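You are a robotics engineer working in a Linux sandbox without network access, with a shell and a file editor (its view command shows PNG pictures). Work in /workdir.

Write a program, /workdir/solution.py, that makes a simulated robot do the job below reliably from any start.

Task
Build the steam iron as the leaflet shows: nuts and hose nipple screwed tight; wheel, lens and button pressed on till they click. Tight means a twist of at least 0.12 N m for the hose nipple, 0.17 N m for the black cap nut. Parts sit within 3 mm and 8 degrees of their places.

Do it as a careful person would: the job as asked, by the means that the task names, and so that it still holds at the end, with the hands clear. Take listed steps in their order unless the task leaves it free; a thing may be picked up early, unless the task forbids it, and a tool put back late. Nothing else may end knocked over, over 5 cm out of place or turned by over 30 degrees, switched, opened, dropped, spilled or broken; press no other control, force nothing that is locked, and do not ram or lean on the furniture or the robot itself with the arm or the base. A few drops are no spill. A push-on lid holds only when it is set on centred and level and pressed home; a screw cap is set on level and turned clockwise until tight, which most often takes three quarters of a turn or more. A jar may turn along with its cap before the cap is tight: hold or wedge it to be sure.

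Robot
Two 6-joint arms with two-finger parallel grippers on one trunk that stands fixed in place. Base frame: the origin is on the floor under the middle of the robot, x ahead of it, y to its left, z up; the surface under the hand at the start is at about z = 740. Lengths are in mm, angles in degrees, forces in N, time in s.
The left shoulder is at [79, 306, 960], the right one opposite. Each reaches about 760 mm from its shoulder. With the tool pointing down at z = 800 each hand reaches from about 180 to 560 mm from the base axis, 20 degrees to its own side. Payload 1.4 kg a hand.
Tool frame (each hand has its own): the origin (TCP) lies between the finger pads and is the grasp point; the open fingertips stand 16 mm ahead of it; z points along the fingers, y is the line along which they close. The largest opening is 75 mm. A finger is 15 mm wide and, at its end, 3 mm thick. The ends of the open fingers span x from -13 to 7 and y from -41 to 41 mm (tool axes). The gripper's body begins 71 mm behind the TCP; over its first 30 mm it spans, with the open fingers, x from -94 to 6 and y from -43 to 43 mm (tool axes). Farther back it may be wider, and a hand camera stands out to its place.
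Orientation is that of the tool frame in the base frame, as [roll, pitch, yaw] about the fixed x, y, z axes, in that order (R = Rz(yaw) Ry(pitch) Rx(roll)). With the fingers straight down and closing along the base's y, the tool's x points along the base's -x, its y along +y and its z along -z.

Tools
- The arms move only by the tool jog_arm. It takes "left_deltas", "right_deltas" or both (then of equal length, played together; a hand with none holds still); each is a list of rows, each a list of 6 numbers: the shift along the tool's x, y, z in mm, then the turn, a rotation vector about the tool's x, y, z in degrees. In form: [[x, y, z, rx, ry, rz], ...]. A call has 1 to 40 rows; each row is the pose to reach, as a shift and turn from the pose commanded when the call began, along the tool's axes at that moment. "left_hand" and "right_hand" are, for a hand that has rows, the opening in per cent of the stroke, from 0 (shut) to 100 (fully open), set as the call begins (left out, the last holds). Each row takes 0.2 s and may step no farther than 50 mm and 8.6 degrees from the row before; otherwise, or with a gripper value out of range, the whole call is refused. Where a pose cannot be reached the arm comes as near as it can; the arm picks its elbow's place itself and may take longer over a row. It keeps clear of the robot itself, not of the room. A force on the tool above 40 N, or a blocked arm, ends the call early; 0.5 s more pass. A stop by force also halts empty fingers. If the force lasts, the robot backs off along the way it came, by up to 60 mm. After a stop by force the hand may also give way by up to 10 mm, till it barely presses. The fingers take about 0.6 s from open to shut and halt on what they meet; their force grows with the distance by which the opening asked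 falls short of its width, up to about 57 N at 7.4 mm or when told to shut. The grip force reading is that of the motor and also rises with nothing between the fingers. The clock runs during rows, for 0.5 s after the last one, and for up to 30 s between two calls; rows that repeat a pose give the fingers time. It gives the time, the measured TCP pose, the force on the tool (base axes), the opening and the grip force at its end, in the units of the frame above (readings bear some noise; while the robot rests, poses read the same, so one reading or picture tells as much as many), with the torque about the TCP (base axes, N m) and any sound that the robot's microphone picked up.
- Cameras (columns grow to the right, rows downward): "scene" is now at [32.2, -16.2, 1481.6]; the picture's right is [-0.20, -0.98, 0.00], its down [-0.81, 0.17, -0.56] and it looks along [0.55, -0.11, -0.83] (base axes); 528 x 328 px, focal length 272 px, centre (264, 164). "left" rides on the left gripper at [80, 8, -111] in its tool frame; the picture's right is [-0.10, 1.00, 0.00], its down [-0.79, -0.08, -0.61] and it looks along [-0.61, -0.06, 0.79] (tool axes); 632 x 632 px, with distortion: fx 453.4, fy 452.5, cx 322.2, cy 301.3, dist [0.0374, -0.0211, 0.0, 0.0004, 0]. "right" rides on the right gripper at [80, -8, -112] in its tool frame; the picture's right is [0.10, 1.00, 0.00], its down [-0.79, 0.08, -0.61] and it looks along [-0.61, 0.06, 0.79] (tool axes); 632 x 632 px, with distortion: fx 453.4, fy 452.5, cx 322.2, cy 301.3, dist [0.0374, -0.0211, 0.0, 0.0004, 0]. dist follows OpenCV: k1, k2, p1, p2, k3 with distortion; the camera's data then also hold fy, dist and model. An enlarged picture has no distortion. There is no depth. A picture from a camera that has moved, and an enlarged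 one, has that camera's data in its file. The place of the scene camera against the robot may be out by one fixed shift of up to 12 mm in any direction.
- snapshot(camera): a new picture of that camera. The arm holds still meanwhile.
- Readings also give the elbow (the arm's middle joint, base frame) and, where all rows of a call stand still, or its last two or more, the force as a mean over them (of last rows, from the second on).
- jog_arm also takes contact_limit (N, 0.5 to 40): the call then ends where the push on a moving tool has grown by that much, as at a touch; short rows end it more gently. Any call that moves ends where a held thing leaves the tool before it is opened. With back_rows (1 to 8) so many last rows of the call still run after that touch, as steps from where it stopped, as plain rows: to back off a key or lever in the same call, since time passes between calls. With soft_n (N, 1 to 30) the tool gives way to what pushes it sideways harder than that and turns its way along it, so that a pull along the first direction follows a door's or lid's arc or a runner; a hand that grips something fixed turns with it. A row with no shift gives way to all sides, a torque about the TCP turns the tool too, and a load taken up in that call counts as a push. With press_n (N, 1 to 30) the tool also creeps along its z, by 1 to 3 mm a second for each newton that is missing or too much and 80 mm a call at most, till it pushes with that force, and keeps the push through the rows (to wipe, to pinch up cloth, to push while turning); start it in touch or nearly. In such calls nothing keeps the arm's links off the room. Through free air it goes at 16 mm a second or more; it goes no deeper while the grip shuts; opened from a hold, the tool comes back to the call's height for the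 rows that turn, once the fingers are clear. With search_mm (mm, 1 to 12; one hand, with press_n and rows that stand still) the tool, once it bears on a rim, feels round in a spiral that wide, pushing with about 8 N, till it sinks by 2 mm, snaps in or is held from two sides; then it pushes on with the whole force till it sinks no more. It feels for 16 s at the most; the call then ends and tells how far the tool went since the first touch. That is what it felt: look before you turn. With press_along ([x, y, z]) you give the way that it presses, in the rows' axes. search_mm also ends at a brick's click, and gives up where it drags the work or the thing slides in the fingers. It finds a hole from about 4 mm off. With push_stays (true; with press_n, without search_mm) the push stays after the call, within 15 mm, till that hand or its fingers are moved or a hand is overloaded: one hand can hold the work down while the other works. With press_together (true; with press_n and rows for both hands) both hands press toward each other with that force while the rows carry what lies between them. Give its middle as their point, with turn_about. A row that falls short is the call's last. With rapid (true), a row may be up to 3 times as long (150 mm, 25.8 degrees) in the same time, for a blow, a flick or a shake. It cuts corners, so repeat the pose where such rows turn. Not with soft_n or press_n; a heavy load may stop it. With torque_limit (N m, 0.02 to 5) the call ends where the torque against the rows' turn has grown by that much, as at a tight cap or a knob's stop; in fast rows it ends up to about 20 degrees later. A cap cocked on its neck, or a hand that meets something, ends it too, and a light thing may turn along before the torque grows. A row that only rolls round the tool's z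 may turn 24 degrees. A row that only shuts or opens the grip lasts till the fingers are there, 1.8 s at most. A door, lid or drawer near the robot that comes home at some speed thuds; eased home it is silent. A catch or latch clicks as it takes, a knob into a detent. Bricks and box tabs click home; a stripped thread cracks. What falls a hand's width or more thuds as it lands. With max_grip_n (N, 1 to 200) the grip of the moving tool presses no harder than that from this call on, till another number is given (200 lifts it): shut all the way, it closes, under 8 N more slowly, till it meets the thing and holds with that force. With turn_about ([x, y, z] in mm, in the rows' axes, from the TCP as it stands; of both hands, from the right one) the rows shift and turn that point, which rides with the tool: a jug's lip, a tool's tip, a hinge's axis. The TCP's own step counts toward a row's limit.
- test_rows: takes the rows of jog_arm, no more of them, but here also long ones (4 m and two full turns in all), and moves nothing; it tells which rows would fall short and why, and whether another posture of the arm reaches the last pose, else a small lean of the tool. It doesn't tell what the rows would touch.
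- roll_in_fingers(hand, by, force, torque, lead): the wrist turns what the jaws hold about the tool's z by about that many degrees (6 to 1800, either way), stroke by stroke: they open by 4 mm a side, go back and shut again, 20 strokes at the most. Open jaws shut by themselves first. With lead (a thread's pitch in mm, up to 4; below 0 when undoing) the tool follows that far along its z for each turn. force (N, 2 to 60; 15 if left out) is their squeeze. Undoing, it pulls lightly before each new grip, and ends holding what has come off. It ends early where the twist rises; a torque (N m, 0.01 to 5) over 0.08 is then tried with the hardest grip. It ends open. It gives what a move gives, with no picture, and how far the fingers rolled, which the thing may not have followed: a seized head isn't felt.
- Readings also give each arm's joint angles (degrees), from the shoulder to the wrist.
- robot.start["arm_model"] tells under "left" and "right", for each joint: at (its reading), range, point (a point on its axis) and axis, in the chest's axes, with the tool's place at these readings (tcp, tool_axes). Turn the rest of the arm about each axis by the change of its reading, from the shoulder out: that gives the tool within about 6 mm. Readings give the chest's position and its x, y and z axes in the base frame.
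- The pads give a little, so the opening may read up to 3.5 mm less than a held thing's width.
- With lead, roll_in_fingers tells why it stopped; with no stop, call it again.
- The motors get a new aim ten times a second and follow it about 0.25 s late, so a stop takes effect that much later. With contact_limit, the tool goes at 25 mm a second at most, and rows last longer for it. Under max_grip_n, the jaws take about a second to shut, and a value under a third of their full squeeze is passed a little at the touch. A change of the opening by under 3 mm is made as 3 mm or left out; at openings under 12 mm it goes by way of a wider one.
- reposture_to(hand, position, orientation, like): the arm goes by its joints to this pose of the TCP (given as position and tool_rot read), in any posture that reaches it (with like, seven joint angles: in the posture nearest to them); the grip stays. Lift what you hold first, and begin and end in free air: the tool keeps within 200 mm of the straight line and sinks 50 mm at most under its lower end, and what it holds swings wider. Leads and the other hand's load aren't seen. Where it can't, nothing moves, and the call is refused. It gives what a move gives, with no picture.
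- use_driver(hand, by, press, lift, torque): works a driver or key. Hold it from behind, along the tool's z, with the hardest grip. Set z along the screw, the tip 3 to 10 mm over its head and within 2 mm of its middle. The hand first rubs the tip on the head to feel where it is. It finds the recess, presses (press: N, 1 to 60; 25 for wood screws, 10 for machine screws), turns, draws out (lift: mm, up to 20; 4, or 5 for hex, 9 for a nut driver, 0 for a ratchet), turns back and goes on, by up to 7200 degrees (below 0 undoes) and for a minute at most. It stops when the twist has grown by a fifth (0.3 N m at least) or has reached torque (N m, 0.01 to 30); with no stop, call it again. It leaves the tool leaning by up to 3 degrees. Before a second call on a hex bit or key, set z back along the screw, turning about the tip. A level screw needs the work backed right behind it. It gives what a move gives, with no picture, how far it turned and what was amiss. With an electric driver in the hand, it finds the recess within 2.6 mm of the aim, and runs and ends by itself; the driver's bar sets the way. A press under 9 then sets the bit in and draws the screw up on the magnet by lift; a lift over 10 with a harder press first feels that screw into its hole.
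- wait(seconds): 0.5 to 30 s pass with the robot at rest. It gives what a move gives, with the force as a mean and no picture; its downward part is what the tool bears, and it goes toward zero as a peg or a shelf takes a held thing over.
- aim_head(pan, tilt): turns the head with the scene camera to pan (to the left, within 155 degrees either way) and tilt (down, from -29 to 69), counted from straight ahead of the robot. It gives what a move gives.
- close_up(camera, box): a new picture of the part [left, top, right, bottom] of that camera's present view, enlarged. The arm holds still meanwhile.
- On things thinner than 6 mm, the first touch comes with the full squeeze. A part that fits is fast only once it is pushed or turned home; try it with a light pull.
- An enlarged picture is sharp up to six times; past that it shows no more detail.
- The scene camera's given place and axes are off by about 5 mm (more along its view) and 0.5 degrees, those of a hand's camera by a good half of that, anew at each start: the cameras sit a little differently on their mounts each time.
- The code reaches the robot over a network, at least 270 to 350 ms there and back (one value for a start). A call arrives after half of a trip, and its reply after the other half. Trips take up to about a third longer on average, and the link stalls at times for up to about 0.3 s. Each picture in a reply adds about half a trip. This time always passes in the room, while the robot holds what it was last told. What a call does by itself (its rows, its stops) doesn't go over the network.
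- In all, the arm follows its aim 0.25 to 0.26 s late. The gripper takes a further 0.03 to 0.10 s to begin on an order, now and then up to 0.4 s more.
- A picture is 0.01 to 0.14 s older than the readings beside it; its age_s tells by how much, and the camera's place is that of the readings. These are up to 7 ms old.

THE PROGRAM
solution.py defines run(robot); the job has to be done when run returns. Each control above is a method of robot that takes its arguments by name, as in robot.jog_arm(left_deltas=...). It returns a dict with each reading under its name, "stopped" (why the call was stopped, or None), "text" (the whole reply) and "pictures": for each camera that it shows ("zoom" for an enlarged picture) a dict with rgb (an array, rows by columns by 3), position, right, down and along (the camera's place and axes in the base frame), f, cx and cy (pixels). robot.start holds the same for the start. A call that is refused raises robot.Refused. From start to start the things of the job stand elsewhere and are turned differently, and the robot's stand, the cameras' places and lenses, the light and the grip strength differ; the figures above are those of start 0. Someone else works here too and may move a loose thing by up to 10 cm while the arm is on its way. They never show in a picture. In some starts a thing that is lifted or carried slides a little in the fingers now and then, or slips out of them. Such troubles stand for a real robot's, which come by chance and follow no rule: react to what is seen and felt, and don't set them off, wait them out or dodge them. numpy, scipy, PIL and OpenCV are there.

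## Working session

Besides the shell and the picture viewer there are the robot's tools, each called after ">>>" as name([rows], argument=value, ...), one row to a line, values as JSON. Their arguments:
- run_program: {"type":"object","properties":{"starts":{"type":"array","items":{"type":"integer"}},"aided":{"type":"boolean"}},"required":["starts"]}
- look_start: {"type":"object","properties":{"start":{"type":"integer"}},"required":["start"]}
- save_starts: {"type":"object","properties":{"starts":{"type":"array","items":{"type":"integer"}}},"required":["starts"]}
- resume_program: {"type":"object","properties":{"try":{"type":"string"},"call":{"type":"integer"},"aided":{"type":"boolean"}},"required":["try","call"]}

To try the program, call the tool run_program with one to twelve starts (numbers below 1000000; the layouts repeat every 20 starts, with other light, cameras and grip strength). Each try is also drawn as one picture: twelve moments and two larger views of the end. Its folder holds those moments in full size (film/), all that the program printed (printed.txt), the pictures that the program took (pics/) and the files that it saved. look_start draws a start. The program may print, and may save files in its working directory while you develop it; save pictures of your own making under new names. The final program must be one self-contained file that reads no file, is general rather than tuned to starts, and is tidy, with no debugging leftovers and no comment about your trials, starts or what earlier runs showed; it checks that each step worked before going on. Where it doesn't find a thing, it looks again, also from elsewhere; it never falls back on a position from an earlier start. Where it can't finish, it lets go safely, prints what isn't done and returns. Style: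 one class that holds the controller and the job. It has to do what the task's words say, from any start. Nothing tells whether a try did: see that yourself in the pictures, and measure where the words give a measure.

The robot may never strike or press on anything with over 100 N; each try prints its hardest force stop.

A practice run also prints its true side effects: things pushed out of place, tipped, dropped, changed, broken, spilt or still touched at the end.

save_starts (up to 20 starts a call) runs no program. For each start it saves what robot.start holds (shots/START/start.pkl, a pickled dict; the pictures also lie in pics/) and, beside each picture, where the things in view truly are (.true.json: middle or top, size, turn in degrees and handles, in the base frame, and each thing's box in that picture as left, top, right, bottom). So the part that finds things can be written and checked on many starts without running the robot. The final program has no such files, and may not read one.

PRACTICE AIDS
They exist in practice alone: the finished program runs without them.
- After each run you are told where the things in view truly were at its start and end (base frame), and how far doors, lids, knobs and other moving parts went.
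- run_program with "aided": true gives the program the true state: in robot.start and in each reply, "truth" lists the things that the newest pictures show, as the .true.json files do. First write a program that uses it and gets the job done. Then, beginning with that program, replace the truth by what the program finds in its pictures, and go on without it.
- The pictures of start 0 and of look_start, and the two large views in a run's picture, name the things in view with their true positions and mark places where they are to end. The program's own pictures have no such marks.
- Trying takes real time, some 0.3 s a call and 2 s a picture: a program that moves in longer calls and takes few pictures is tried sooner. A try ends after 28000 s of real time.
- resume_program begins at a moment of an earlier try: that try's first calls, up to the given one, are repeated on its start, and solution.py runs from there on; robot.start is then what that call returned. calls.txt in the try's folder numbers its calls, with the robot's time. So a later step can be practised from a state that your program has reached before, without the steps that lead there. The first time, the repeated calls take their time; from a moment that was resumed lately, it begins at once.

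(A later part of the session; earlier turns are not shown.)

>>> run_program(starts=[3,5,6,7,11,13,19,8,9,14,15,17], aided=true)

```text
start 3: the program ran to its end; ended at 2106 s after 1059 calls; force stops 0; side effects: none; picture: runs/017_start3/film.png
truly, at the start (base frame, mm): soleplate middle [456.0, 43.0, 811.0], turned -137.0 degrees; heating element middle [520.0, 397.0, 755.0], turned -80.0 degrees; pressure plate middle [428.0, 392.0, 748.0], turned -80.0 degrees; thermostat middle [583.0, 269.0, 767.0], turned 142.0 degrees; steel cover middle [502.0, -248.0, 771.0], turned -83.0 degrees; cork handle middle [390.0, -237.0, 758.0], turned -83.0 degrees; white spacer middle [353.0, 428.0, 752.0], turned -80.0 degrees; handle post middle [304.0, -192.0, 766.0], turned -83.0 degrees; washer middle [306.0, -318.0, 753.0], turned -83.0 degrees; white spacer middle [299.0, 418.0, 752.0], turned -80.0 degrees; handle post middle [311.0, -252.0, 766.0], turned -83.0 degrees; black cap nut middle [308.0, 344.0, 753.0], turned 100.0 degrees; black cap nut middle [321.0, 270.0, 753.0], turned 100.0 degrees; thermostat wheel middle [391.0, 262.0, 751.0], turned 100.0 degrees; yellow lamp lens middle [370.0, 324.0, 750.0], turned 100.0 degrees; hose nipple middle [400.0, -358.0, 758.0], turned 97.0 degrees
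truly, at the end (base frame, mm): soleplate middle [319.0, 57.0, 811.0], turned -89.0 degrees; steel cover middle [319.0, 56.0, 782.0], turned -90.0 degrees; cork handle middle [319.0, 53.0, 859.0], turned -89.0 degrees; handle post middle [319.0, 93.0, 822.0], turned -137.0 degrees; handle post middle [320.0, -3.0, 822.0], turned -117.0 degrees; black cap nut middle [319.0, 92.0, 879.0], turned 14.0 degrees; black cap nut middle [320.0, -3.0, 879.0], turned -174.0 degrees; thermostat wheel middle [321.0, 44.0, 808.0], turned 61.0 degrees; yellow lamp lens middle [319.0, 115.0, 806.0], turned 115.0 degrees; red steam button middle [317.0, 119.0, 873.0], turned 80.0 degrees; iron element tray middle [427.0, 349.0, 748.0], turned -80.0 degrees
Setback: the soleplate or the wheel is not seen where it was
Setback: the soleplate or the wheel is not seen where it was
Setback: the washer cannot be brought to its seat
The iron is built.

start 5: the program ran to its end; ended at 2495 s after 1333 calls; force stops 1, the hardest at 40 N; side effects: none; picture: runs/017_start5/film.png
truly, at the start (base frame, mm): soleplate middle [425.0, -13.0, 811.0], turned 66.0 degrees; heating element middle [527.0, 318.0, 755.0], turned -89.0 degrees; pressure plate middle [435.0, 328.0, 748.0], turned -89.0 degrees; steel cover middle [500.0, -344.0, 771.0], turned -89.0 degrees; cork handle middle [389.0, -322.0, 758.0], turned -89.0 degrees; white spacer middle [366.0, 374.0, 752.0], turned -89.0 degrees; handle post middle [308.0, -268.0, 766.0], turned -89.0 degrees; washer middle [298.0, -394.0, 753.0], turned -89.0 degrees; white spacer middle [311.0, 374.0, 752.0], turned -89.0 degrees; handle post middle [309.0, -328.0, 766.0], turned -89.0 degrees; washer middle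 [299.0, -446.0, 753.0], turned -89.0 degrees; black cap nut middle [309.0, 299.0, 753.0], turned 91.0 degrees; black cap nut middle [310.0, 224.0, 753.0], turned 91.0 degrees; thermostat wheel middle [378.0, 205.0, 751.0], turned 91.0 degrees; yellow lamp lens middle [368.0, 269.0, 750.0], turned 91.0 degrees; hose nipple middle [387.0, -443.0, 758.0], turned 91.0 degrees
truly, at the end (base frame, mm): soleplate middle [353.0, 35.0, 811.0], turned -136.0 degrees; steel cover middle [353.0, 35.0, 782.0], turned -137.0 degrees; cork handle middle [352.0, 33.0, 859.0], turned -137.0 degrees; handle post middle [379.0, 59.0, 822.0], turned 179.0 degrees; black cap nut middle [379.0, 59.0, 879.0], turned -43.0 degrees; black cap nut middle [310.0, -6.0, 879.0], turned 58.0 degrees; thermostat wheel middle [344.0, 26.0, 808.0], turned -121.0 degrees; yellow lamp lens middle [397.0, 75.0, 806.0], turned 125.0 degrees; hose nipple middle [320.0, -43.0, 814.0], turned -50.0 degrees; red steam button middle [399.0, 78.0, 873.0], turned 60.0 degrees; iron cover tray middle [415.0, -351.0, 748.0], turned -89.0 degrees
Setback: the element did not go on
Setback: the fingers did not get down to the element
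Setback: the thermostat is not seen where it was
Setback: the fingers lost the nipple
Setback: the washer cannot be brought to its seat
Setback: the washer cannot be brought to its seat
The iron is built.

start 6: the program ran to its end; ended at 1942 s after 1106 calls; force stops 0; side effects: press thermostat on the floor; picture: runs/017_start6/film.png
truly, at the start (base frame, mm): soleplate middle [588.0, -114.0, 811.0], turned -139.0 degrees; heating element middle [662.0, 270.0, 755.0], turned -84.0 degrees; pressure plate middle [570.0, 271.0, 748.0], turned -84.0 degrees; thermostat middle [791.0, 192.0, 763.0], turned -16.0 degrees; steel cover middle [674.0, -435.0, 771.0], turned -94.0 degrees; cork handle middle [566.0, -403.0, 758.0], turned -94.0 degrees; white spacer middle [497.0, 311.0, 752.0], turned -84.0 degrees; handle post middle [490.0, -342.0, 766.0], turned -94.0 degrees; washer middle [469.0, -466.0, 753.0], turned -94.0 degrees; white spacer middle [442.0, 306.0, 752.0], turned -84.0 degrees; handle post middle [486.0, -402.0, 766.0], turned -94.0 degrees; washer middle [466.0, -518.0, 753.0], turned -94.0 degrees; black cap nut middle [447.0, 231.0, 753.0], turned 96.0 degrees; black cap nut middle [455.0, 156.0, 753.0], turned 96.0 degrees; thermostat wheel middle [525.0, 143.0, 751.0], turned 96.0 degrees; hose nipple middle [553.0, -523.0, 758.0], turned 86.0 degrees
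truly, at the end (base frame, mm): soleplate middle [436.0, 25.0, 811.0], turned -94.0 degrees; heating element middle [435.0, 12.0, 765.0], turned -95.0 degrees; pressure plate middle [436.0, 13.0, 767.0], turned -95.0 degrees; thermal fuse middle [438.0, 39.0, 773.0], turned -125.0 degrees; steel cover middle [674.0, -435.0, 771.0], turned -94.0 degrees; cork handle middle [566.0, -403.0, 758.0], turned -94.0 degrees; handle post middle [490.0, -342.0, 766.0], turned -94.0 degrees; washer middle [469.0, -466.0, 753.0], turned -94.0 degrees; handle post middle [486.0, -402.0, 766.0], turned -94.0 degrees; washer middle [466.0, -518.0, 753.0], turned -94.0 degrees; black cap nut middle [449.0, 277.0, 753.0], turned 88.0 degrees; black cap nut middle [447.0, 202.0, 753.0], turned 88.0 degrees; thermostat wheel middle [515.0, 180.0, 751.0], turned 88.0 degrees; hose nipple middle [553.0, -523.0, 758.0], turned 86.0 degrees
Setback: the thermostat is not seen where it was
Setback: the thermostat is not seen where it was
Setback: the thermostat is not seen where it was
Setback: the thermostat is not seen where it was
Setback: the thermostat is not seen where it was
Setback: the fuse did not go on
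Setback: the fuse did not go on
Setback: the fuse did not go on
Setback: the thermostat is not seen where it was
Setback: no thermostat was found
Setback: no thermostat was found
Setback: no thermostat was found
Setback: no thermostat was found
Setback: no thermostat was found
Setback: no thermostat was found
Not done: thermostat, spacer, spacer, cover, wheel, lens, nipple, post, post, handle, washer, washer, nut, nut, button

start 7: the program ran to its end; ended at 2222 s after 1046 calls; force stops 0; side effects: none; picture: runs/017_start7/film.png
truly, at the start (base frame, mm): soleplate middle [518.0, 86.0, 811.0], turned -96.0 degrees; heating element middle [555.0, 468.0, 755.0], turned -90.0 degrees; pressure plate middle [463.0, 479.0, 748.0], turned -90.0 degrees; thermal fuse middle [475.0, 361.0, 754.0], turned -90.0 degrees; steel cover middle [574.0, -211.0, 771.0], turned -90.0 degrees; cork handle middle [464.0, -185.0, 758.0], turned -90.0 degrees; white spacer middle [395.0, 526.0, 752.0], turned -90.0 degrees; handle post middle [385.0, -129.0, 766.0], turned -90.0 degrees; washer middle [371.0, -254.0, 753.0], turned -90.0 degrees; white spacer middle [340.0, 526.0, 752.0], turned -90.0 degrees; handle post middle [384.0, -189.0, 766.0], turned -90.0 degrees; washer middle [371.0, -306.0, 753.0], turned -90.0 degrees; black cap nut middle [337.0, 451.0, 753.0], turned 90.0 degrees; black cap nut middle [337.0, 376.0, 753.0], turned 90.0 degrees; thermostat wheel middle [405.0, 356.0, 751.0], turned 90.0 degrees; yellow lamp lens middle [395.0, 421.0, 750.0], turned 90.0 degrees
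truly, at the end (base frame, mm): soleplate middle [377.0, 64.0, 811.0], turned -136.0 degrees; steel cover middle [376.0, 63.0, 782.0], turned -137.0 degrees; cork handle middle [375.0, 62.0, 859.0], turned -136.0 degrees; handle post middle [402.0, 88.0, 822.0], turned -49.0 degrees; black cap nut middle [334.0, 22.0, 879.0], turned -51.0 degrees; black cap nut middle [402.0, 88.0, 879.0], turned 37.0 degrees; thermostat wheel middle [368.0, 55.0, 808.0], turned -135.0 degrees; yellow lamp lens middle [419.0, 103.0, 806.0], turned 101.0 degrees; hose nipple middle [343.0, -16.0, 814.0], turned 15.0 degrees; red steam button middle [422.0, 108.0, 873.0], turned 66.0 degrees; iron element tray middle [455.0, 436.0, 748.0], turned -90.0 degrees
Setback: the left arm was stopped: stopped in row 7 (left hand): the held thing left the tool; the commanded pose is now the measured one
The iron is built.

start 11: the program ran to its end; ended at 2507 s after 1237 calls; force stops 0; side effects: none; picture: runs/017_start11/film.png
truly, at the start (base frame, mm): soleplate middle [498.0, 19.0, 811.0], turned 154.0 degrees; heating element middle [610.0, 309.0, 755.0], turned -88.0 degrees; pressure plate middle [518.0, 317.0, 748.0], turned -88.0 degrees; thermostat middle [808.0, 230.0, 763.0], turned 133.0 degrees; steel cover middle [582.0, -232.0, 771.0], turned 89.0 degrees; cork handle middle [500.0, -222.0, 758.0], turned -90.0 degrees; white spacer middle [449.0, 363.0, 752.0], turned -88.0 degrees; handle post middle [421.0, -166.0, 766.0], turned -90.0 degrees; washer middle [407.0, -291.0, 753.0], turned -90.0 degrees; handle post middle [420.0, -226.0, 766.0], turned -90.0 degrees; washer middle [407.0, -343.0, 753.0], turned -90.0 degrees; black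 cap nut middle [393.0, 286.0, 753.0], turned 92.0 degrees; black cap nut middle [395.0, 211.0, 753.0], turned 92.0 degrees; thermostat wheel middle [463.0, 193.0, 751.0], turned 92.0 degrees; yellow lamp lens middle [452.0, 258.0, 750.0], turned 92.0 degrees; hose nipple middle [495.0, -343.0, 758.0], turned 90.0 degrees
truly, at the end (base frame, mm): soleplate middle [378.0, 12.0, 811.0], turned -93.0 degrees; steel cover middle [378.0, 10.0, 782.0], turned -94.0 degrees; cork handle middle [377.0, 9.0, 859.0], turned -93.0 degrees; handle post middle [374.0, -48.0, 822.0], turned -160.0 degrees; handle post middle [380.0, 48.0, 822.0], turned -49.0 degrees; black cap nut middle [375.0, -48.0, 879.0], turned -79.0 degrees; black cap nut middle [380.0, 47.0, 879.0], turned -158.0 degrees; thermostat wheel middle [378.0, -2.0, 808.0], turned -77.0 degrees; yellow lamp lens middle [382.0, 69.0, 806.0], turned 126.0 degrees; hose nipple middle [407.0, -70.0, 814.0], turned 61.0 degrees; red steam button middle [381.0, 74.0, 873.0], turned 77.0 degrees
Setback: the fuse is not seen where it was
Setback: the cover is not seen where it was
Setback: the right arm was stopped: stopped in row 6 (right hand): the held thing left the tool; the commanded pose is now the measured one
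The iron is built.

start 13: the program ran to its end; ended at 2367 s after 1200 calls; force stops 0; side effects: none; picture: runs/017_start13/film.png
truly, at the start (base frame, mm): soleplate middle [487.0, 47.0, 811.0], turned 5.0 degrees; heating element middle [623.0, 361.0, 755.0], turned -90.0 degrees; pressure plate middle [531.0, 372.0, 748.0], turned -90.0 degrees; thermostat middle [763.0, 393.0, 763.0], turned 50.0 degrees; steel cover middle [590.0, -248.0, 771.0], turned -87.0 degrees; cork handle middle [479.0, -229.0, 758.0], turned -87.0 degrees; white spacer middle [464.0, 420.0, 752.0], turned -90.0 degrees; handle post middle [396.0, -177.0, 766.0], turned -87.0 degrees; washer middle [390.0, -303.0, 753.0], turned -87.0 degrees; white spacer middle [409.0, 421.0, 752.0], turned -90.0 degrees; handle post middle [399.0, -237.0, 766.0], turned -87.0 degrees; washer middle [392.0, -355.0, 753.0], turned -87.0 degrees; black cap nut middle [405.0, 346.0, 753.0], turned 90.0 degrees; black cap nut middle [405.0, 271.0, 753.0], turned 90.0 degrees; thermostat wheel middle [473.0, 250.0, 751.0], turned 90.0 degrees; hose nipple middle [480.0, -350.0, 758.0], turned 93.0 degrees
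truly, at the end (base frame, mm): soleplate middle [379.0, 28.0, 811.0], turned -91.0 degrees; steel cover middle [379.0, 26.0, 782.0], turned -92.0 degrees; cork handle middle [378.0, 24.0, 859.0], turned -91.0 degrees; handle post middle [379.0, 62.0, 822.0], turned -155.0 degrees; handle post middle [377.0, -32.0, 822.0], turned -141.0 degrees; black cap nut middle [378.0, -32.0, 879.0], turned -177.0 degrees; black cap nut middle [380.0, 63.0, 879.0], turned 24.0 degrees; thermostat wheel middle [379.0, 15.0, 808.0], turned 106.0 degrees; yellow lamp lens middle [382.0, 85.0, 806.0], turned 112.0 degrees; red steam button middle [380.0, 90.0, 873.0], turned 79.0 degrees
Setback: the thermostat was missed
Setback: the right arm was stopped: stopped in row 7 (right hand): the held thing left the tool; the commanded pose is now the measured one
The iron is built.

start 19: the program ran to its end; ended at 1907 s after 959 calls; force stops 0; side effects: none; picture: runs/017_start19/film.png
truly, at the start (base frame, mm): soleplate middle [375.0, 82.0, 811.0], turned -63.0 degrees; heating element middle [513.0, 414.0, 755.0], turned -85.0 degrees; pressure plate middle [421.0, 417.0, 748.0], turned -85.0 degrees; thermostat middle [478.0, 261.0, 767.0], turned -142.0 degrees; thermal fuse middle [444.0, 301.0, 754.0], turned -85.0 degrees; steel cover middle [526.0, -248.0, 771.0], turned -93.0 degrees; cork handle middle [417.0, -218.0, 758.0], turned -93.0 degrees; handle post middle [340.0, -159.0, 766.0], turned -93.0 degrees; washer middle [321.0, -283.0, 753.0], turned -93.0 degrees; handle post middle [337.0, -219.0, 766.0], turned -93.0 degrees; black cap nut middle [298.0, 378.0, 753.0], turned 95.0 degrees; black cap nut middle [305.0, 303.0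, 753.0], turned 95.0 degrees; thermostat wheel middle [374.0, 289.0, 751.0], turned 95.0 degrees; yellow lamp lens middle [358.0, 353.0, 750.0], turned 95.0 degrees; hose nipple middle [407.0, -339.0, 758.0], turned 87.0 degrees; red steam button middle [353.0, 408.0, 750.0], turned 95.0 degrees
truly, at the end (base frame, mm): soleplate middle [324.0, 62.0, 811.0], turned -106.0 degrees; steel cover middle [323.0, 60.0, 782.0], turned -107.0 degrees; cork handle middle [323.0, 59.0, 859.0], turned -106.0 degrees; handle post middle [307.0, 4.0, 822.0], turned -145.0 degrees; handle post middle [333.0, 96.0, 822.0], turned -145.0 degrees; black cap nut middle [333.0, 96.0, 879.0], turned -8.0 degrees; black cap nut middle [308.0, 4.0, 879.0], turned -178.0 degrees; thermostat wheel middle [320.0, 50.0, 808.0], turned -96.0 degrees; yellow lamp lens middle [340.0, 116.0, 806.0], turned 91.0 degrees; hose nipple middle [334.0, -25.0, 814.0], turned 52.0 degrees; red steam button middle [341.0, 122.0, 873.0], turned 88.0 degrees; iron element tray middle [417.0, 374.0, 748.0], turned -85.0 degrees
Setback: the washer cannot be brought to its seat
The iron is built.

start 8: the program ran to its end; ended at 2322 s after 1106 calls; force stops 0; side effects: none; picture: runs/017_start8/film.png
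truly, at the start (base frame, mm): soleplate middle [462.0, -10.0, 811.0], turned 18.0 degrees; heating element middle [521.0, 313.0, 755.0], turned -90.0 degrees; pressure plate middle [416.0, 295.0, 748.0], turned -88.0 degrees; thermostat middle [606.0, 164.0, 763.0], turned 96.0 degrees; thermal fuse middle [433.0, 178.0, 754.0], turned -87.0 degrees; steel cover middle [493.0, -335.0, 771.0], turned -90.0 degrees; cork handle middle [383.0, -310.0, 758.0], turned -90.0 degrees; handle post middle [303.0, -255.0, 766.0], turned -90.0 degrees; washer middle [291.0, -380.0, 753.0], turned -90.0 degrees; handle post middle [303.0, -315.0, 766.0], turned -90.0 degrees; black cap nut middle [291.0, 262.0, 753.0], turned 92.0 degrees; black cap nut middle [294.0, 187.0, 753.0], turned 92.0 degrees; thermostat wheel middle [363.0, 170.0, 751.0], turned 92.0 degrees; yellow lamp lens middle [350.0, 234.0, 750.0], turned 92.0 degrees; hose nipple middle [379.0, -432.0, 758.0], turned 90.0 degrees; red steam button middle [348.0, 289.0, 750.0], turned 92.0 degrees
truly, at the end (base frame, mm): soleplate middle [296.0, -20.0, 811.0], turned -91.0 degrees; steel cover middle [296.0, -21.0, 782.0], turned -92.0 degrees; cork handle middle [295.0, -23.0, 859.0], turned -92.0 degrees; handle post middle [296.0, 15.0, 822.0], turned -121.0 degrees; handle post middle [294.0, -80.0, 822.0], turned -133.0 degrees; black cap nut middle [297.0, 15.0, 879.0], turned -174.0 degrees; black cap nut middle [294.0, -80.0, 879.0], turned 85.0 degrees; thermostat wheel middle [297.0, -33.0, 808.0], turned 108.0 degrees; yellow lamp lens middle [299.0, 38.0, 806.0], turned 112.0 degrees; hose nipple middle [328.0, -101.0, 814.0], turned 171.0 degrees; red steam button middle [298.0, 43.0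, 873.0], turned 78.0 degrees; iron cover tray middle [408.0, -340.0, 748.0], turned -90.0 degrees
Setback: the fingers lost the nipple
Setback: the washer cannot be brought to its seat
The iron is built.

start 9: the program ran to its end; ended at 1117 s after 620 calls; force stops 0; side effects: none; picture: runs/017_start9/film.png
truly, at the start (base frame, mm): soleplate middle [379.0, 88.0, 811.0], turned -142.0 degrees; heating element middle [474.0, 388.0, 755.0], turned -90.0 degrees; pressure plate middle [381.0, 399.0, 748.0], turned -90.0 degrees; thermostat middle [553.0, 377.0, 763.0], turned 43.0 degrees; thermal fuse middle [394.0, 281.0, 754.0], turned -90.0 degrees; steel cover middle [455.0, -246.0, 771.0], turned -90.0 degrees; cork handle middle [345.0, -221.0, 758.0], turned -90.0 degrees; white spacer middle [313.0, 446.0, 752.0], turned -90.0 degrees; handle post middle [265.0, -165.0, 766.0], turned -90.0 degrees; washer middle [252.0, -290.0, 753.0], turned -90.0 degrees; handle post middle [265.0, -225.0, 766.0], turned -90.0 degrees; washer middle [252.0, -342.0, 753.0], turned -90.0 degrees; black cap nut middle [256.0, 371.0, 753.0], turned 90.0 degrees; black cap nut middle [256.0, 296.0, 753.0], turned 90.0 degrees; thermostat wheel middle [324.0, 276.0, 751.0], turned 90.0 degrees; yellow lamp lens middle [314.0, 341.0, 750.0], turned 90.0 degrees
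truly, at the end (base frame, mm): soleplate middle [333.0, 104.0, 811.0], turned -120.0 degrees; steel cover middle [333.0, 103.0, 782.0], turned -121.0 degrees; cork handle middle [332.0, 101.0, 859.0], turned -120.0 degrees; handle post middle [303.0, 53.0, 822.0], turned 132.0 degrees; washer middle [252.0, -290.0, 753.0], turned -90.0 degrees; handle post middle [350.0, 134.0, 822.0], turned -120.0 degrees; washer middle [252.0, -342.0, 753.0], turned -90.0 degrees; black cap nut middle [256.0, 371.0, 753.0], turned 90.0 degrees; black cap nut middle [256.0, 296.0, 753.0], turned 90.0 degrees; thermostat wheel middle [327.0, 92.0, 808.0], turned -27.0 degrees; yellow lamp lens middle [363.0, 153.0, 807.0], turned 71.0 degrees; hose nipple middle [322.0, 18.0, 814.0], turned 47.0 degrees; iron element tray middle [374.0, 356.0, 748.0], turned -90.0 degrees
Setback: the fuse is not seen where it was
Setback: the washer cannot be brought to its seat
Setback: the washer cannot be brought to its seat
Setback: the washer cannot be brought to its seat
Setback: the washer cannot be brought to its seat
Setback: the washer cannot be brought to its seat
Setback: the washer cannot be brought to its seat
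Setback: the washer cannot be brought to its seat
Not done: washer, washer, nut, nut, button

start 14: the program ran to its end; ended at 860 s after 459 calls; force stops 0; side effects: none; picture: runs/017_start14/film.png
truly, at the start (base frame, mm): soleplate middle [431.0, -16.0, 811.0], turned -15.0 degrees; heating element middle [515.0, 366.0, 755.0], turned -94.0 degrees; pressure plate middle [424.0, 382.0, 748.0], turned -94.0 degrees; thermal fuse middle [428.0, 264.0, 754.0], turned -94.0 degrees; steel cover middle [501.0, -253.0, 771.0], turned -90.0 degrees; cork handle middle [390.0, -228.0, 758.0], turned -90.0 degrees; white spacer middle [359.0, 434.0, 752.0], turned -94.0 degrees; handle post middle [310.0, -173.0, 766.0], turned -90.0 degrees; washer middle [298.0, -299.0, 753.0], turned -90.0 degrees; white spacer middle [304.0, 437.0, 752.0], turned -94.0 degrees; handle post middle [310.0, -233.0, 766.0], turned -90.0 degrees; washer middle [298.0, -351.0, 753.0], turned -90.0 degrees; black cap nut middle [296.0, 363.0, 753.0], turned 86.0 degrees; black cap nut middle [291.0, 288.0, 753.0], turned 86.0 degrees; thermostat wheel middle [358.0, 264.0, 751.0], turned 86.0 degrees; yellow lamp lens middle [352.0, 329.0, 750.0], turned 86.0 degrees
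truly, at the end (base frame, mm): soleplate middle [317.0, 97.0, 811.0], turned -90.0 degrees; heating element middle [316.0, 84.0, 765.0], turned -90.0 degrees; pressure plate middle [317.0, 85.0, 767.0], turned -90.0 degrees; thermostat middle [586.0, 323.0, 763.0], turned -28.0 degrees; thermal fuse middle [428.0, 264.0, 754.0], turned -94.0 degrees; steel cover middle [501.0, -253.0, 771.0], turned -90.0 degrees; cork handle middle [390.0, -228.0, 758.0], turned -90.0 degrees; white spacer middle [359.0, 434.0, 752.0], turned -94.0 degrees; handle post middle [310.0, -173.0, 766.0], turned -90.0 degrees; white spacer middle [304.0, 437.0, 752.0], turned -94.0 degrees; handle post middle [310.0, -233.0, 766.0], turned -90.0 degrees; black cap nut middle [296.0, 363.0, 753.0], turned 86.0 degrees; black cap nut middle [291.0, 288.0, 753.0], turned 86.0 degrees; thermostat wheel middle [358.0, 264.0, 751.0], turned 86.0 degrees; yellow lamp lens middle [352.0, 329.0, 750.0], turned 86.0 degrees; hose nipple middle [386.0, -350.0, 758.0], turned 90.0 degrees
Setback: the plate is not home
Setback: the plate is not home
Setback: the plate is not home
Setback: the plate is not home
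Setback: the plate is not home
Setback: the plate is not home
Setback: the plate is not home
Not done: plate, fuse, thermostat, spacer, spacer, cover, wheel, lens, nipple, post, post, handle, washer, washer, nut, nut, button

start 15: the program ran to its end; ended at 214 s after 137 calls; force stops 0; side effects: none; picture: runs/017_start15/film.png
truly, at the start (base frame, mm): soleplate middle [363.0, -16.0, 811.0], turned -65.0 degrees; heating element middle [483.0, 408.0, 755.0], turned -86.0 degrees; pressure plate middle [371.0, 391.0, 748.0], turned -85.0 degrees; thermal fuse middle [393.0, 275.0, 754.0], turned -85.0 degrees; steel cover middle [475.0, -295.0, 771.0], turned -88.0 degrees; cork handle middle [364.0, -273.0, 758.0], turned -88.0 degrees; handle post middle [282.0, -220.0, 766.0], turned -88.0 degrees; handle post middle [284.0, -280.0, 766.0], turned -88.0 degrees; black cap nut middle [248.0, 353.0, 753.0], turned 95.0 degrees; black cap nut middle [254.0, 279.0, 753.0], turned 95.0 degrees; thermostat wheel middle [323.0, 264.0, 751.0], turned 95.0 degrees; yellow lamp lens middle [308.0, 328.0, 750.0], turned 95.0 degrees; hose nipple middle [363.0, -395.0, 758.0], turned 92.0 degrees; iron cover tray middle [390.0, -302.0, 748.0], turned -88.0 degrees; iron element tray middle [367.0, 348.0, 748.0], turned -85.0 degrees; iron leaflet middle [670.0, 0.0, 873.0], turned -90.0 degrees
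truly, at the end (base frame, mm): soleplate middle [319.0, 84.0, 811.0], turned -90.0 degrees; heating element middle [319.0, 71.0, 765.0], turned -89.0 degrees; pressure plate middle [367.0, 94.0, 760.0], turned -121.0 degrees; thermostat middle [511.0, 250.0, 767.0], turned 85.0 degrees; thermal fuse middle [393.0, 275.0, 754.0], turned -85.0 degrees; steel cover middle [475.0, -295.0, 771.0], turned -88.0 degrees; cork handle middle [364.0, -273.0, 758.0], turned -88.0 degrees; white spacer middle [300.0, 433.0, 752.0], turned -85.0 degrees; handle post middle [282.0, -220.0, 766.0], turned -88.0 degrees; washer middle [273.0, -345.0, 753.0], turned -88.0 degrees; white spacer middle [245.0, 428.0, 752.0], turned -85.0 degrees; handle post middle [284.0, -280.0, 766.0], turned -88.0 degrees; washer middle [275.0, -397.0, 753.0], turned -88.0 degrees; black cap nut middle [248.0, 353.0, 753.0], turned 95.0 degrees; black cap nut middle [254.0, 279.0, 753.0], turned 95.0 degrees; thermostat wheel middle [323.0, 264.0, 751.0], turned 95.0 degrees
Setback: the left arm was stopped: stopped in row 18 (left hand): the held thing left the tool; the commanded pose is now the measured one
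Setback: no plate was found
Setback: no plate was found
Setback: no plate was found
Setback: no plate was found
Setback: no plate was found
Setback: no plate was found
Not done: plate, fuse, thermostat, spacer, spacer, cover, wheel, lens, nipple, post, post, handle, washer, washer, nut, nut, button

start 17: the program ran to its end; ended at 2048 s after 1019 calls; force stops 0; side effects: none; picture: runs/017_start17/film.png
truly, at the start (base frame, mm): soleplate middle [440.0, 59.0, 811.0], turned -71.0 degrees; heating element middle [517.0, 408.0, 755.0], turned -82.0 degrees; pressure plate middle [425.0, 406.0, 748.0], turned -82.0 degrees; thermostat middle [515.0, 259.0, 767.0], turned 16.0 degrees; thermal fuse middle [454.0, 291.0, 754.0], turned -82.0 degrees; steel cover middle [500.0, -247.0, 771.0], turned -87.0 degrees; cork handle middle [389.0, -227.0, 758.0], turned -87.0 degrees; white spacer middle [350.0, 443.0, 752.0], turned -82.0 degrees; handle post middle [306.0, -176.0, 766.0], turned -87.0 degrees; washer middle [299.0, -301.0, 753.0], turned -87.0 degrees; white spacer middle [296.0, 435.0, 752.0], turned -82.0 degrees; handle post middle [309.0, -236.0, 766.0], turned -87.0 degrees; washer middle [302.0, -353.0, 753.0], turned -87.0 degrees; black cap nut middle [304.0, 360.0, 753.0], turned 98.0 degrees; black cap nut middle [315.0, 286.0, 753.0], turned 98.0 degrees; thermostat wheel middle [385.0, 276.0, 751.0], turned 98.0 degrees
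truly, at the end (base frame, mm): soleplate middle [301.0, 67.0, 811.0], turned -90.0 degrees; steel cover middle [301.0, 65.0, 782.0], turned -91.0 degrees; cork handle middle [302.0, 64.0, 859.0], turned -90.0 degrees; handle post middle [302.0, 102.0, 822.0], turned -127.0 degrees; black cap nut middle [301.0, 102.0, 879.0], turned 16.0 degrees; black cap nut middle [301.0, 7.0, 879.0], turned 17.0 degrees; thermostat wheel middle [301.0, 54.0, 808.0], turned 19.0 degrees; yellow lamp lens middle [303.0, 124.0, 806.0], turned 113.0 degrees; hose nipple middle [335.0, -13.0, 814.0], turned 79.0 degrees; red steam button middle [302.0, 130.0, 873.0], turned 80.0 degrees; iron element tray middle [423.0, 362.0, 748.0], turned -82.0 degrees
The iron is built.
```

```bash
cd /workdir && wc -l src/*.py && ls && ls runs | tail -20 && cat src/a_geom.py src/b_shapes.py
```

```text
   166 src/a_geom.py
    92 src/b_shapes.py
   260 src/c_vision.py
    28 src/d_gripper.py
    61 src/e_parts.py
   197 src/f_survey.py
   154 src/g_plan.py
   994 src/h_robot.py
   143 src/z_dev.py
  2095 total
dev
mk.sh
pics
res.sh
runs
shots
solution.py
src
src_v1
src_v2
src_v3
start0
016_start18
016_start19
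016_start2
016_start24
016_start3
016_start30
016_start5
016_start7
017_start11
017_start13
017_start14
017_start15
017_start17
017_start19
017_start3
017_start5
017_start6
017_start7
017_start8
017_start9
"""Builds the steam iron with two soft arms, guided by shape models that are fitted to camera pictures."""
import contextlib
import functools
import itertools
import re

import cv2
import numpy as np
from scipy.linalg import block_diag
from scipy.spatial import ConvexHull
from scipy.spatial.distance import cdist
from scipy.spatial.transform import Rotation

# ----------------------------------------------------------------------------- poses and arms (mm, radians)

SIDE = {'left': 1.0, 'right': -1.0}
UPPER_ARM, FOREARM, FOREARM_BEND, WRIST = 264.0, 252.24, np.radians(13.76), 74.0
HAND = np.array([43.7, 0.0, 166.2])
JOINT_LOW = np.radians([-135, -75, 28, -84, -78, -114])
JOINT_HIGH = np.radians([135, 112, 165, 84, 78, 114])
UP = np.array([0.0, 0.0, 1.0])


def turn(axis, angle):
    """Rotation matrix about the x, y or z axis (0, 1, 2)."""
    i, j = (axis + 1) % 3, (axis + 2) % 3
    R = np.eye(3)
    R[i, i] = R[j, j] = np.cos(angle)
    R[j, i] = np.sin(angle)
    R[i, j] = -R[j, i]
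    return R


def pose(p=(0, 0, 0), R=None):
    T = np.eye(4)
    T[:3, 3] = p
    if R is not None:
        T[:3, :3] = R
    return T


def level(p, yaw):
    return pose(p, turn(2, yaw))


def inverse(T):
    return pose(-T[:3, :3].T @ T[:3, 3], T[:3, :3].T)


def apply(T, points):
    return np.asarray(points, float) @ T[:3, :3].T + T[:3, 3]


def twist_pose(twist):
    return pose(twist[:3], Rotation.from_rotvec(twist[3:]).as_matrix())


def pose_twist(T):
    return np.r_[T[:3, 3], Rotation.from_matrix(T[:3, :3]).as_rotvec()]


def yaw_of(T):
    return np.arctan2(T[1, 0], T[0, 0])


def lean_of(T):
    return np.arccos(np.clip(T[2, 2], -1, 1))


def wrap(angle):
    return (angle + np.pi) % (2 * np.pi) - np.pi


def unit(v):
    return v / np.maximum(np.linalg.norm(v, axis=-1, keepdims=True), 1e-12)


def tool_pose(p, yaw, tilt=0.0):
    """Fingers down with the camera looking along yaw; tilt swings the fingertips that way."""
    return pose(p, turn(2, yaw) @ turn(1, np.pi - tilt))


def arm_base(hand):
    return np.array([60.0, 300.0 * SIDE[hand], 960.1])


def bearing(hand, p):
    d = np.asarray(p)[:2] - arm_base(hand)[:2]
    return np.arctan2(d[1], d[0])


def forward(hand, q):
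    links = np.array([UPPER_ARM, FOREARM, WRIST])
    pitch = np.array([q[1], q[1] + q[2] - FOREARM_BEND, q[1] + q[2] + q[3]])
    swing = turn(2, q[0])
    R = swing @ turn(1, pitch[2]) @ turn(0, q[4]) @ turn(2, q[5])
    return pose(arm_base(hand) + swing @ [20 + links @ np.sin(pitch), 0, links @ np.cos(pitch)] + R @ HAND, R)


def joints(hand, T):
    """Joint angles for tool poses; the arm is taken as stretched where a pose lies too far."""
    R = T[..., :3, :3]
    x, y, z = np.moveaxis(T[..., :3, 3] - R @ HAND - arm_base(hand), -1, 0)
    swing = np.arctan2(y, x)
    c, s = np.cos(swing)[..., None], np.sin(swing)[..., None]
    ahead, aside = c * R[..., 0, :] + s * R[..., 1, :], c * R[..., 1, :] - s * R[..., 0, :]
    pitch = np.arctan2(ahead[..., 2], R[..., 2, 2]) % (2 * np.pi)
    r, z = np.hypot(x, y) - 20 - WRIST * np.sin(pitch), z - WRIST * np.cos(pitch)
    bend = np.arccos(np.clip((r * r + z * z - UPPER_ARM ** 2 - FOREARM ** 2) / (2 * UPPER_ARM * FOREARM), -1, 1))
    shoulder = np.arctan2(r, z) - np.arctan2(FOREARM * np.sin(bend), UPPER_ARM + FOREARM * np.cos(bend))
    elbow = bend + FOREARM_BEND
    return np.stack([swing, shoulder, elbow, pitch - shoulder - elbow,
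                     -np.arcsin(np.clip(aside[..., 2], -1, 1)), np.arctan2(aside[..., 0], aside[..., 1])], -1)


def strain(q):
    """Grows from 0 as joints come near their limits, and is infinite beyond them."""
    room = np.minimum(q - JOINT_LOW, JOINT_HIGH - q) / np.radians([10, 10, 22, 10, 10, 14])
    return np.where(room < 0, np.inf, 3 * np.clip(1 - room, 0, 1) ** 2).sum(-1)


def lifted(T, height):
    return pose((0, 0, height)) @ T


def swung(hand, T, height):
    """T raised by the shoulder joint alone."""
    shoulder = level(arm_base(hand), joints(hand, T)[0]) @ pose((20, 0, 0))
    local = inverse(shoulder) @ T
    return shoulder @ pose(R=turn(1, -height / local[0, 3])) @ local


def gap(A, B):
    """The shift and the turn from pose A to pose B, along the base's axes."""
    return np.r_[B[:3, 3] - A[:3, 3], Rotation.from_matrix(B[:3, :3] @ A[:3, :3].T).as_rotvec()]


def nudged(T, change):
    return pose(T[:3, 3] + change[:3], Rotation.from_rotvec(change[3:]).as_matrix() @ T[:3, :3])


def span(change):
    """The length of a shift or, if that takes longer, of a turn."""
    return max(np.linalg.norm(change[:3]), 330 * np.linalg.norm(change[3:]))


def line(A, B):
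    change = gap(A, B)
    return [nudged(A, share * change) for share in np.linspace(0, 1, int(span(change) / 8) + 2)]


def slopes(function, x):
    """How the pose that function gives shifts and turns with each of its arguments."""
    T = function(x)
    return np.array([gap(T, function(x + step)) for step in 1e-4 * np.eye(len(x))]).T / 1e-4


def paced(hand, path, speed, last):
    """Picks a joint goal for each row from a dense path: speed mm apart at most, slowing to last at the end."""
    tools = [forward(hand, q) for q in path]
    lengths = np.cumsum([0] + [span(gap(A, B)) + 1e-6 for A, B in zip(tools, tools[1:])])
    marks, step = [lengths[-1]], last
    while marks[-1] > 1.2 * step:
        marks.append(marks[-1] - step)
        step = min(1.7 * step, speed, 6 + 0.45 * marks[-1])
    return list(np.array([np.interp(marks[::-1], lengths, angles) for angles in np.transpose(path)]).T)


# ----------------------------------------------------------------------------- shapes

def line_samples(a, b):
    count = max(int(np.linalg.norm(b - a) / 0.7 + 0.37), 1)
    return a + np.outer((np.arange(count) + 0.5) / count, b - a), np.tile(unit(b - a), (count, 1))


def make_shape(points=(), directions=(), cones=(), hulls=()):
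    """Edge samples, cone pieces (for contours), convex solids (for hiding and clearance) and points on their edges."""
    solids, skin = [], [np.zeros((0, 3))]
    for corners in hulls:
        hull = ConvexHull(corners)
        planes = np.unique(hull.equations.round(5), axis=0)
        centre = (np.min(corners, 0) + np.max(corners, 0)) / 2
        solids.append((planes[:, :3], planes[:, 3], centre, np.linalg.norm(corners - centre, axis=1).max()))
        for face, others, plane in zip(hull.simplices, hull.neighbors, hull.equations):
            for k in np.flatnonzero(hull.equations[others, :3] @ plane[:3] < 0.999):
                a, b = corners[np.delete(face, k)]
                skin.append(np.linspace(a, b, int(np.linalg.norm(b - a) / 4) + 2))
    skin = np.vstack(skin)
    return {'points': np.reshape(points, (-1, 3)), 'directions': np.reshape(directions, (-1, 3)), 'cones': list(cones),
            'solids': solids, 'skin': skin[np.unique(np.round(skin / 3), axis=0, return_index=True)[1]], 'margin': 0.6}


def join(*shapes, margin=0.6):
    joined = {key: np.vstack([s[key] for s in shapes]) for key in ('points', 'directions', 'skin')}
    return dict(joined, margin=margin, **{key: [x for s in shapes for x in s[key]] for key in ('cones', 'solids')})


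def wire(corners, closed=False):
    corners = np.asarray(corners, float)
    ends = np.roll(corners, -1, 0) if closed else corners[1:]
    lines = [line_samples(a, b) for a, b in zip(corners, ends)]
    return make_shape(*(np.vstack([line[k] for line in lines]) for k in (0, 1)))


def circle(r, z, count, x=0.0, y=0.0):
    angle = np.arange(count) * 2 * np.pi / count
    return np.c_[x + r * np.cos(angle), y + r * np.sin(angle), np.full(count, z)]


def ring(r, z, x=0.0, y=0.0):
    count = 24 + 12 * int(r / 1.9 + 0.37)
    return make_shape(circle(r, z, count, x, y), np.cross(UP, circle(1, 0, count)))


def lathe(profile, x=0.0, y=0.0, creases=None):
    """A turned piece from its (radius, height) profile; creases picks the corners that show as rings."""
    rings = [ring(*profile[k], x, y) for k in (range(len(profile)) if creases is None else creases)]
    walls = [(a, b) for a, b in zip(profile, profile[1:]) if b[1] - a[1] > 0.3]
    return join(*rings, make_shape(cones=[(pose((x, y, 0)), a, b) for a, b in walls],
                                   hulls=[np.vstack([circle(*a, 20, x, y), circle(*b, 20, x, y)]) for a, b in walls]))


def rod(a, b, r):
    a, b = np.asarray(a, float), np.asarray(b, float)
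    axis, length = unit(b - a), np.linalg.norm(b - a)
    T = pose(a, np.c_[UP, np.cross(axis, UP), axis])
    return make_shape(cones=[(T, (r, 0), (r, length))],
                      hulls=[apply(T, np.vstack([circle(r, 0, 12), circle(r, length, 12)]))])


def raised(outline, z):
    return np.c_[outline, np.full(len(outline), z)]


def mirrored(half):
    """A closed outline from its half with y >= 0."""
    return np.array(list(half) + [(x, -y) for x, y in half[::-1] if y > 0], float)


def slab(outline, z0, z1, foot=True, uprights=()):
    top, bottom = raised(outline, z1), raised(outline, z0)
    return join(wire(top, True), *([wire(bottom, True)] if foot else []),
                *(wire([bottom[k], top[k]]) for k in uprights), make_shape(hulls=[np.vstack([top, bottom])]))


def block(x0, x1, half, z0, z1, foot=True):
    return slab(mirrored([(x0, half), (x1, half)]), z0, z1, foot, range(4))


def bar(x0, x1, half, height, radius):
    """A box with rounded edges, of which only the contours show."""
    low, high = np.array([x0, -half, 0]) + radius, np.array([x1, half, height]) - radius
    corners = np.array([(x, y, z) for z in (low[2], high[2])
                        for x, y in ((low[0], low[1]), (high[0], low[1]), (high[0], high[1]), (low[0], high[1]))])
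    rods = [rod(corners[k], corners[k // 4 * 4 + (k + 1) % 4], radius) for k in range(8)]
    uprights = [lathe([(radius, low[2]), (radius, high[2])], x, y, ()) for x, y, _ in corners[:4]]
    ball = radius * unit(np.array([(x, y, z) for x in (-1, 0, 1) for y in (-1, 0, 1) for z in (-1, 0, 1)], float))
    return make_shape(cones=join(*rods, *uprights)['cones'], hulls=[(corners[:, None] + ball).reshape(-1, 3)])
```

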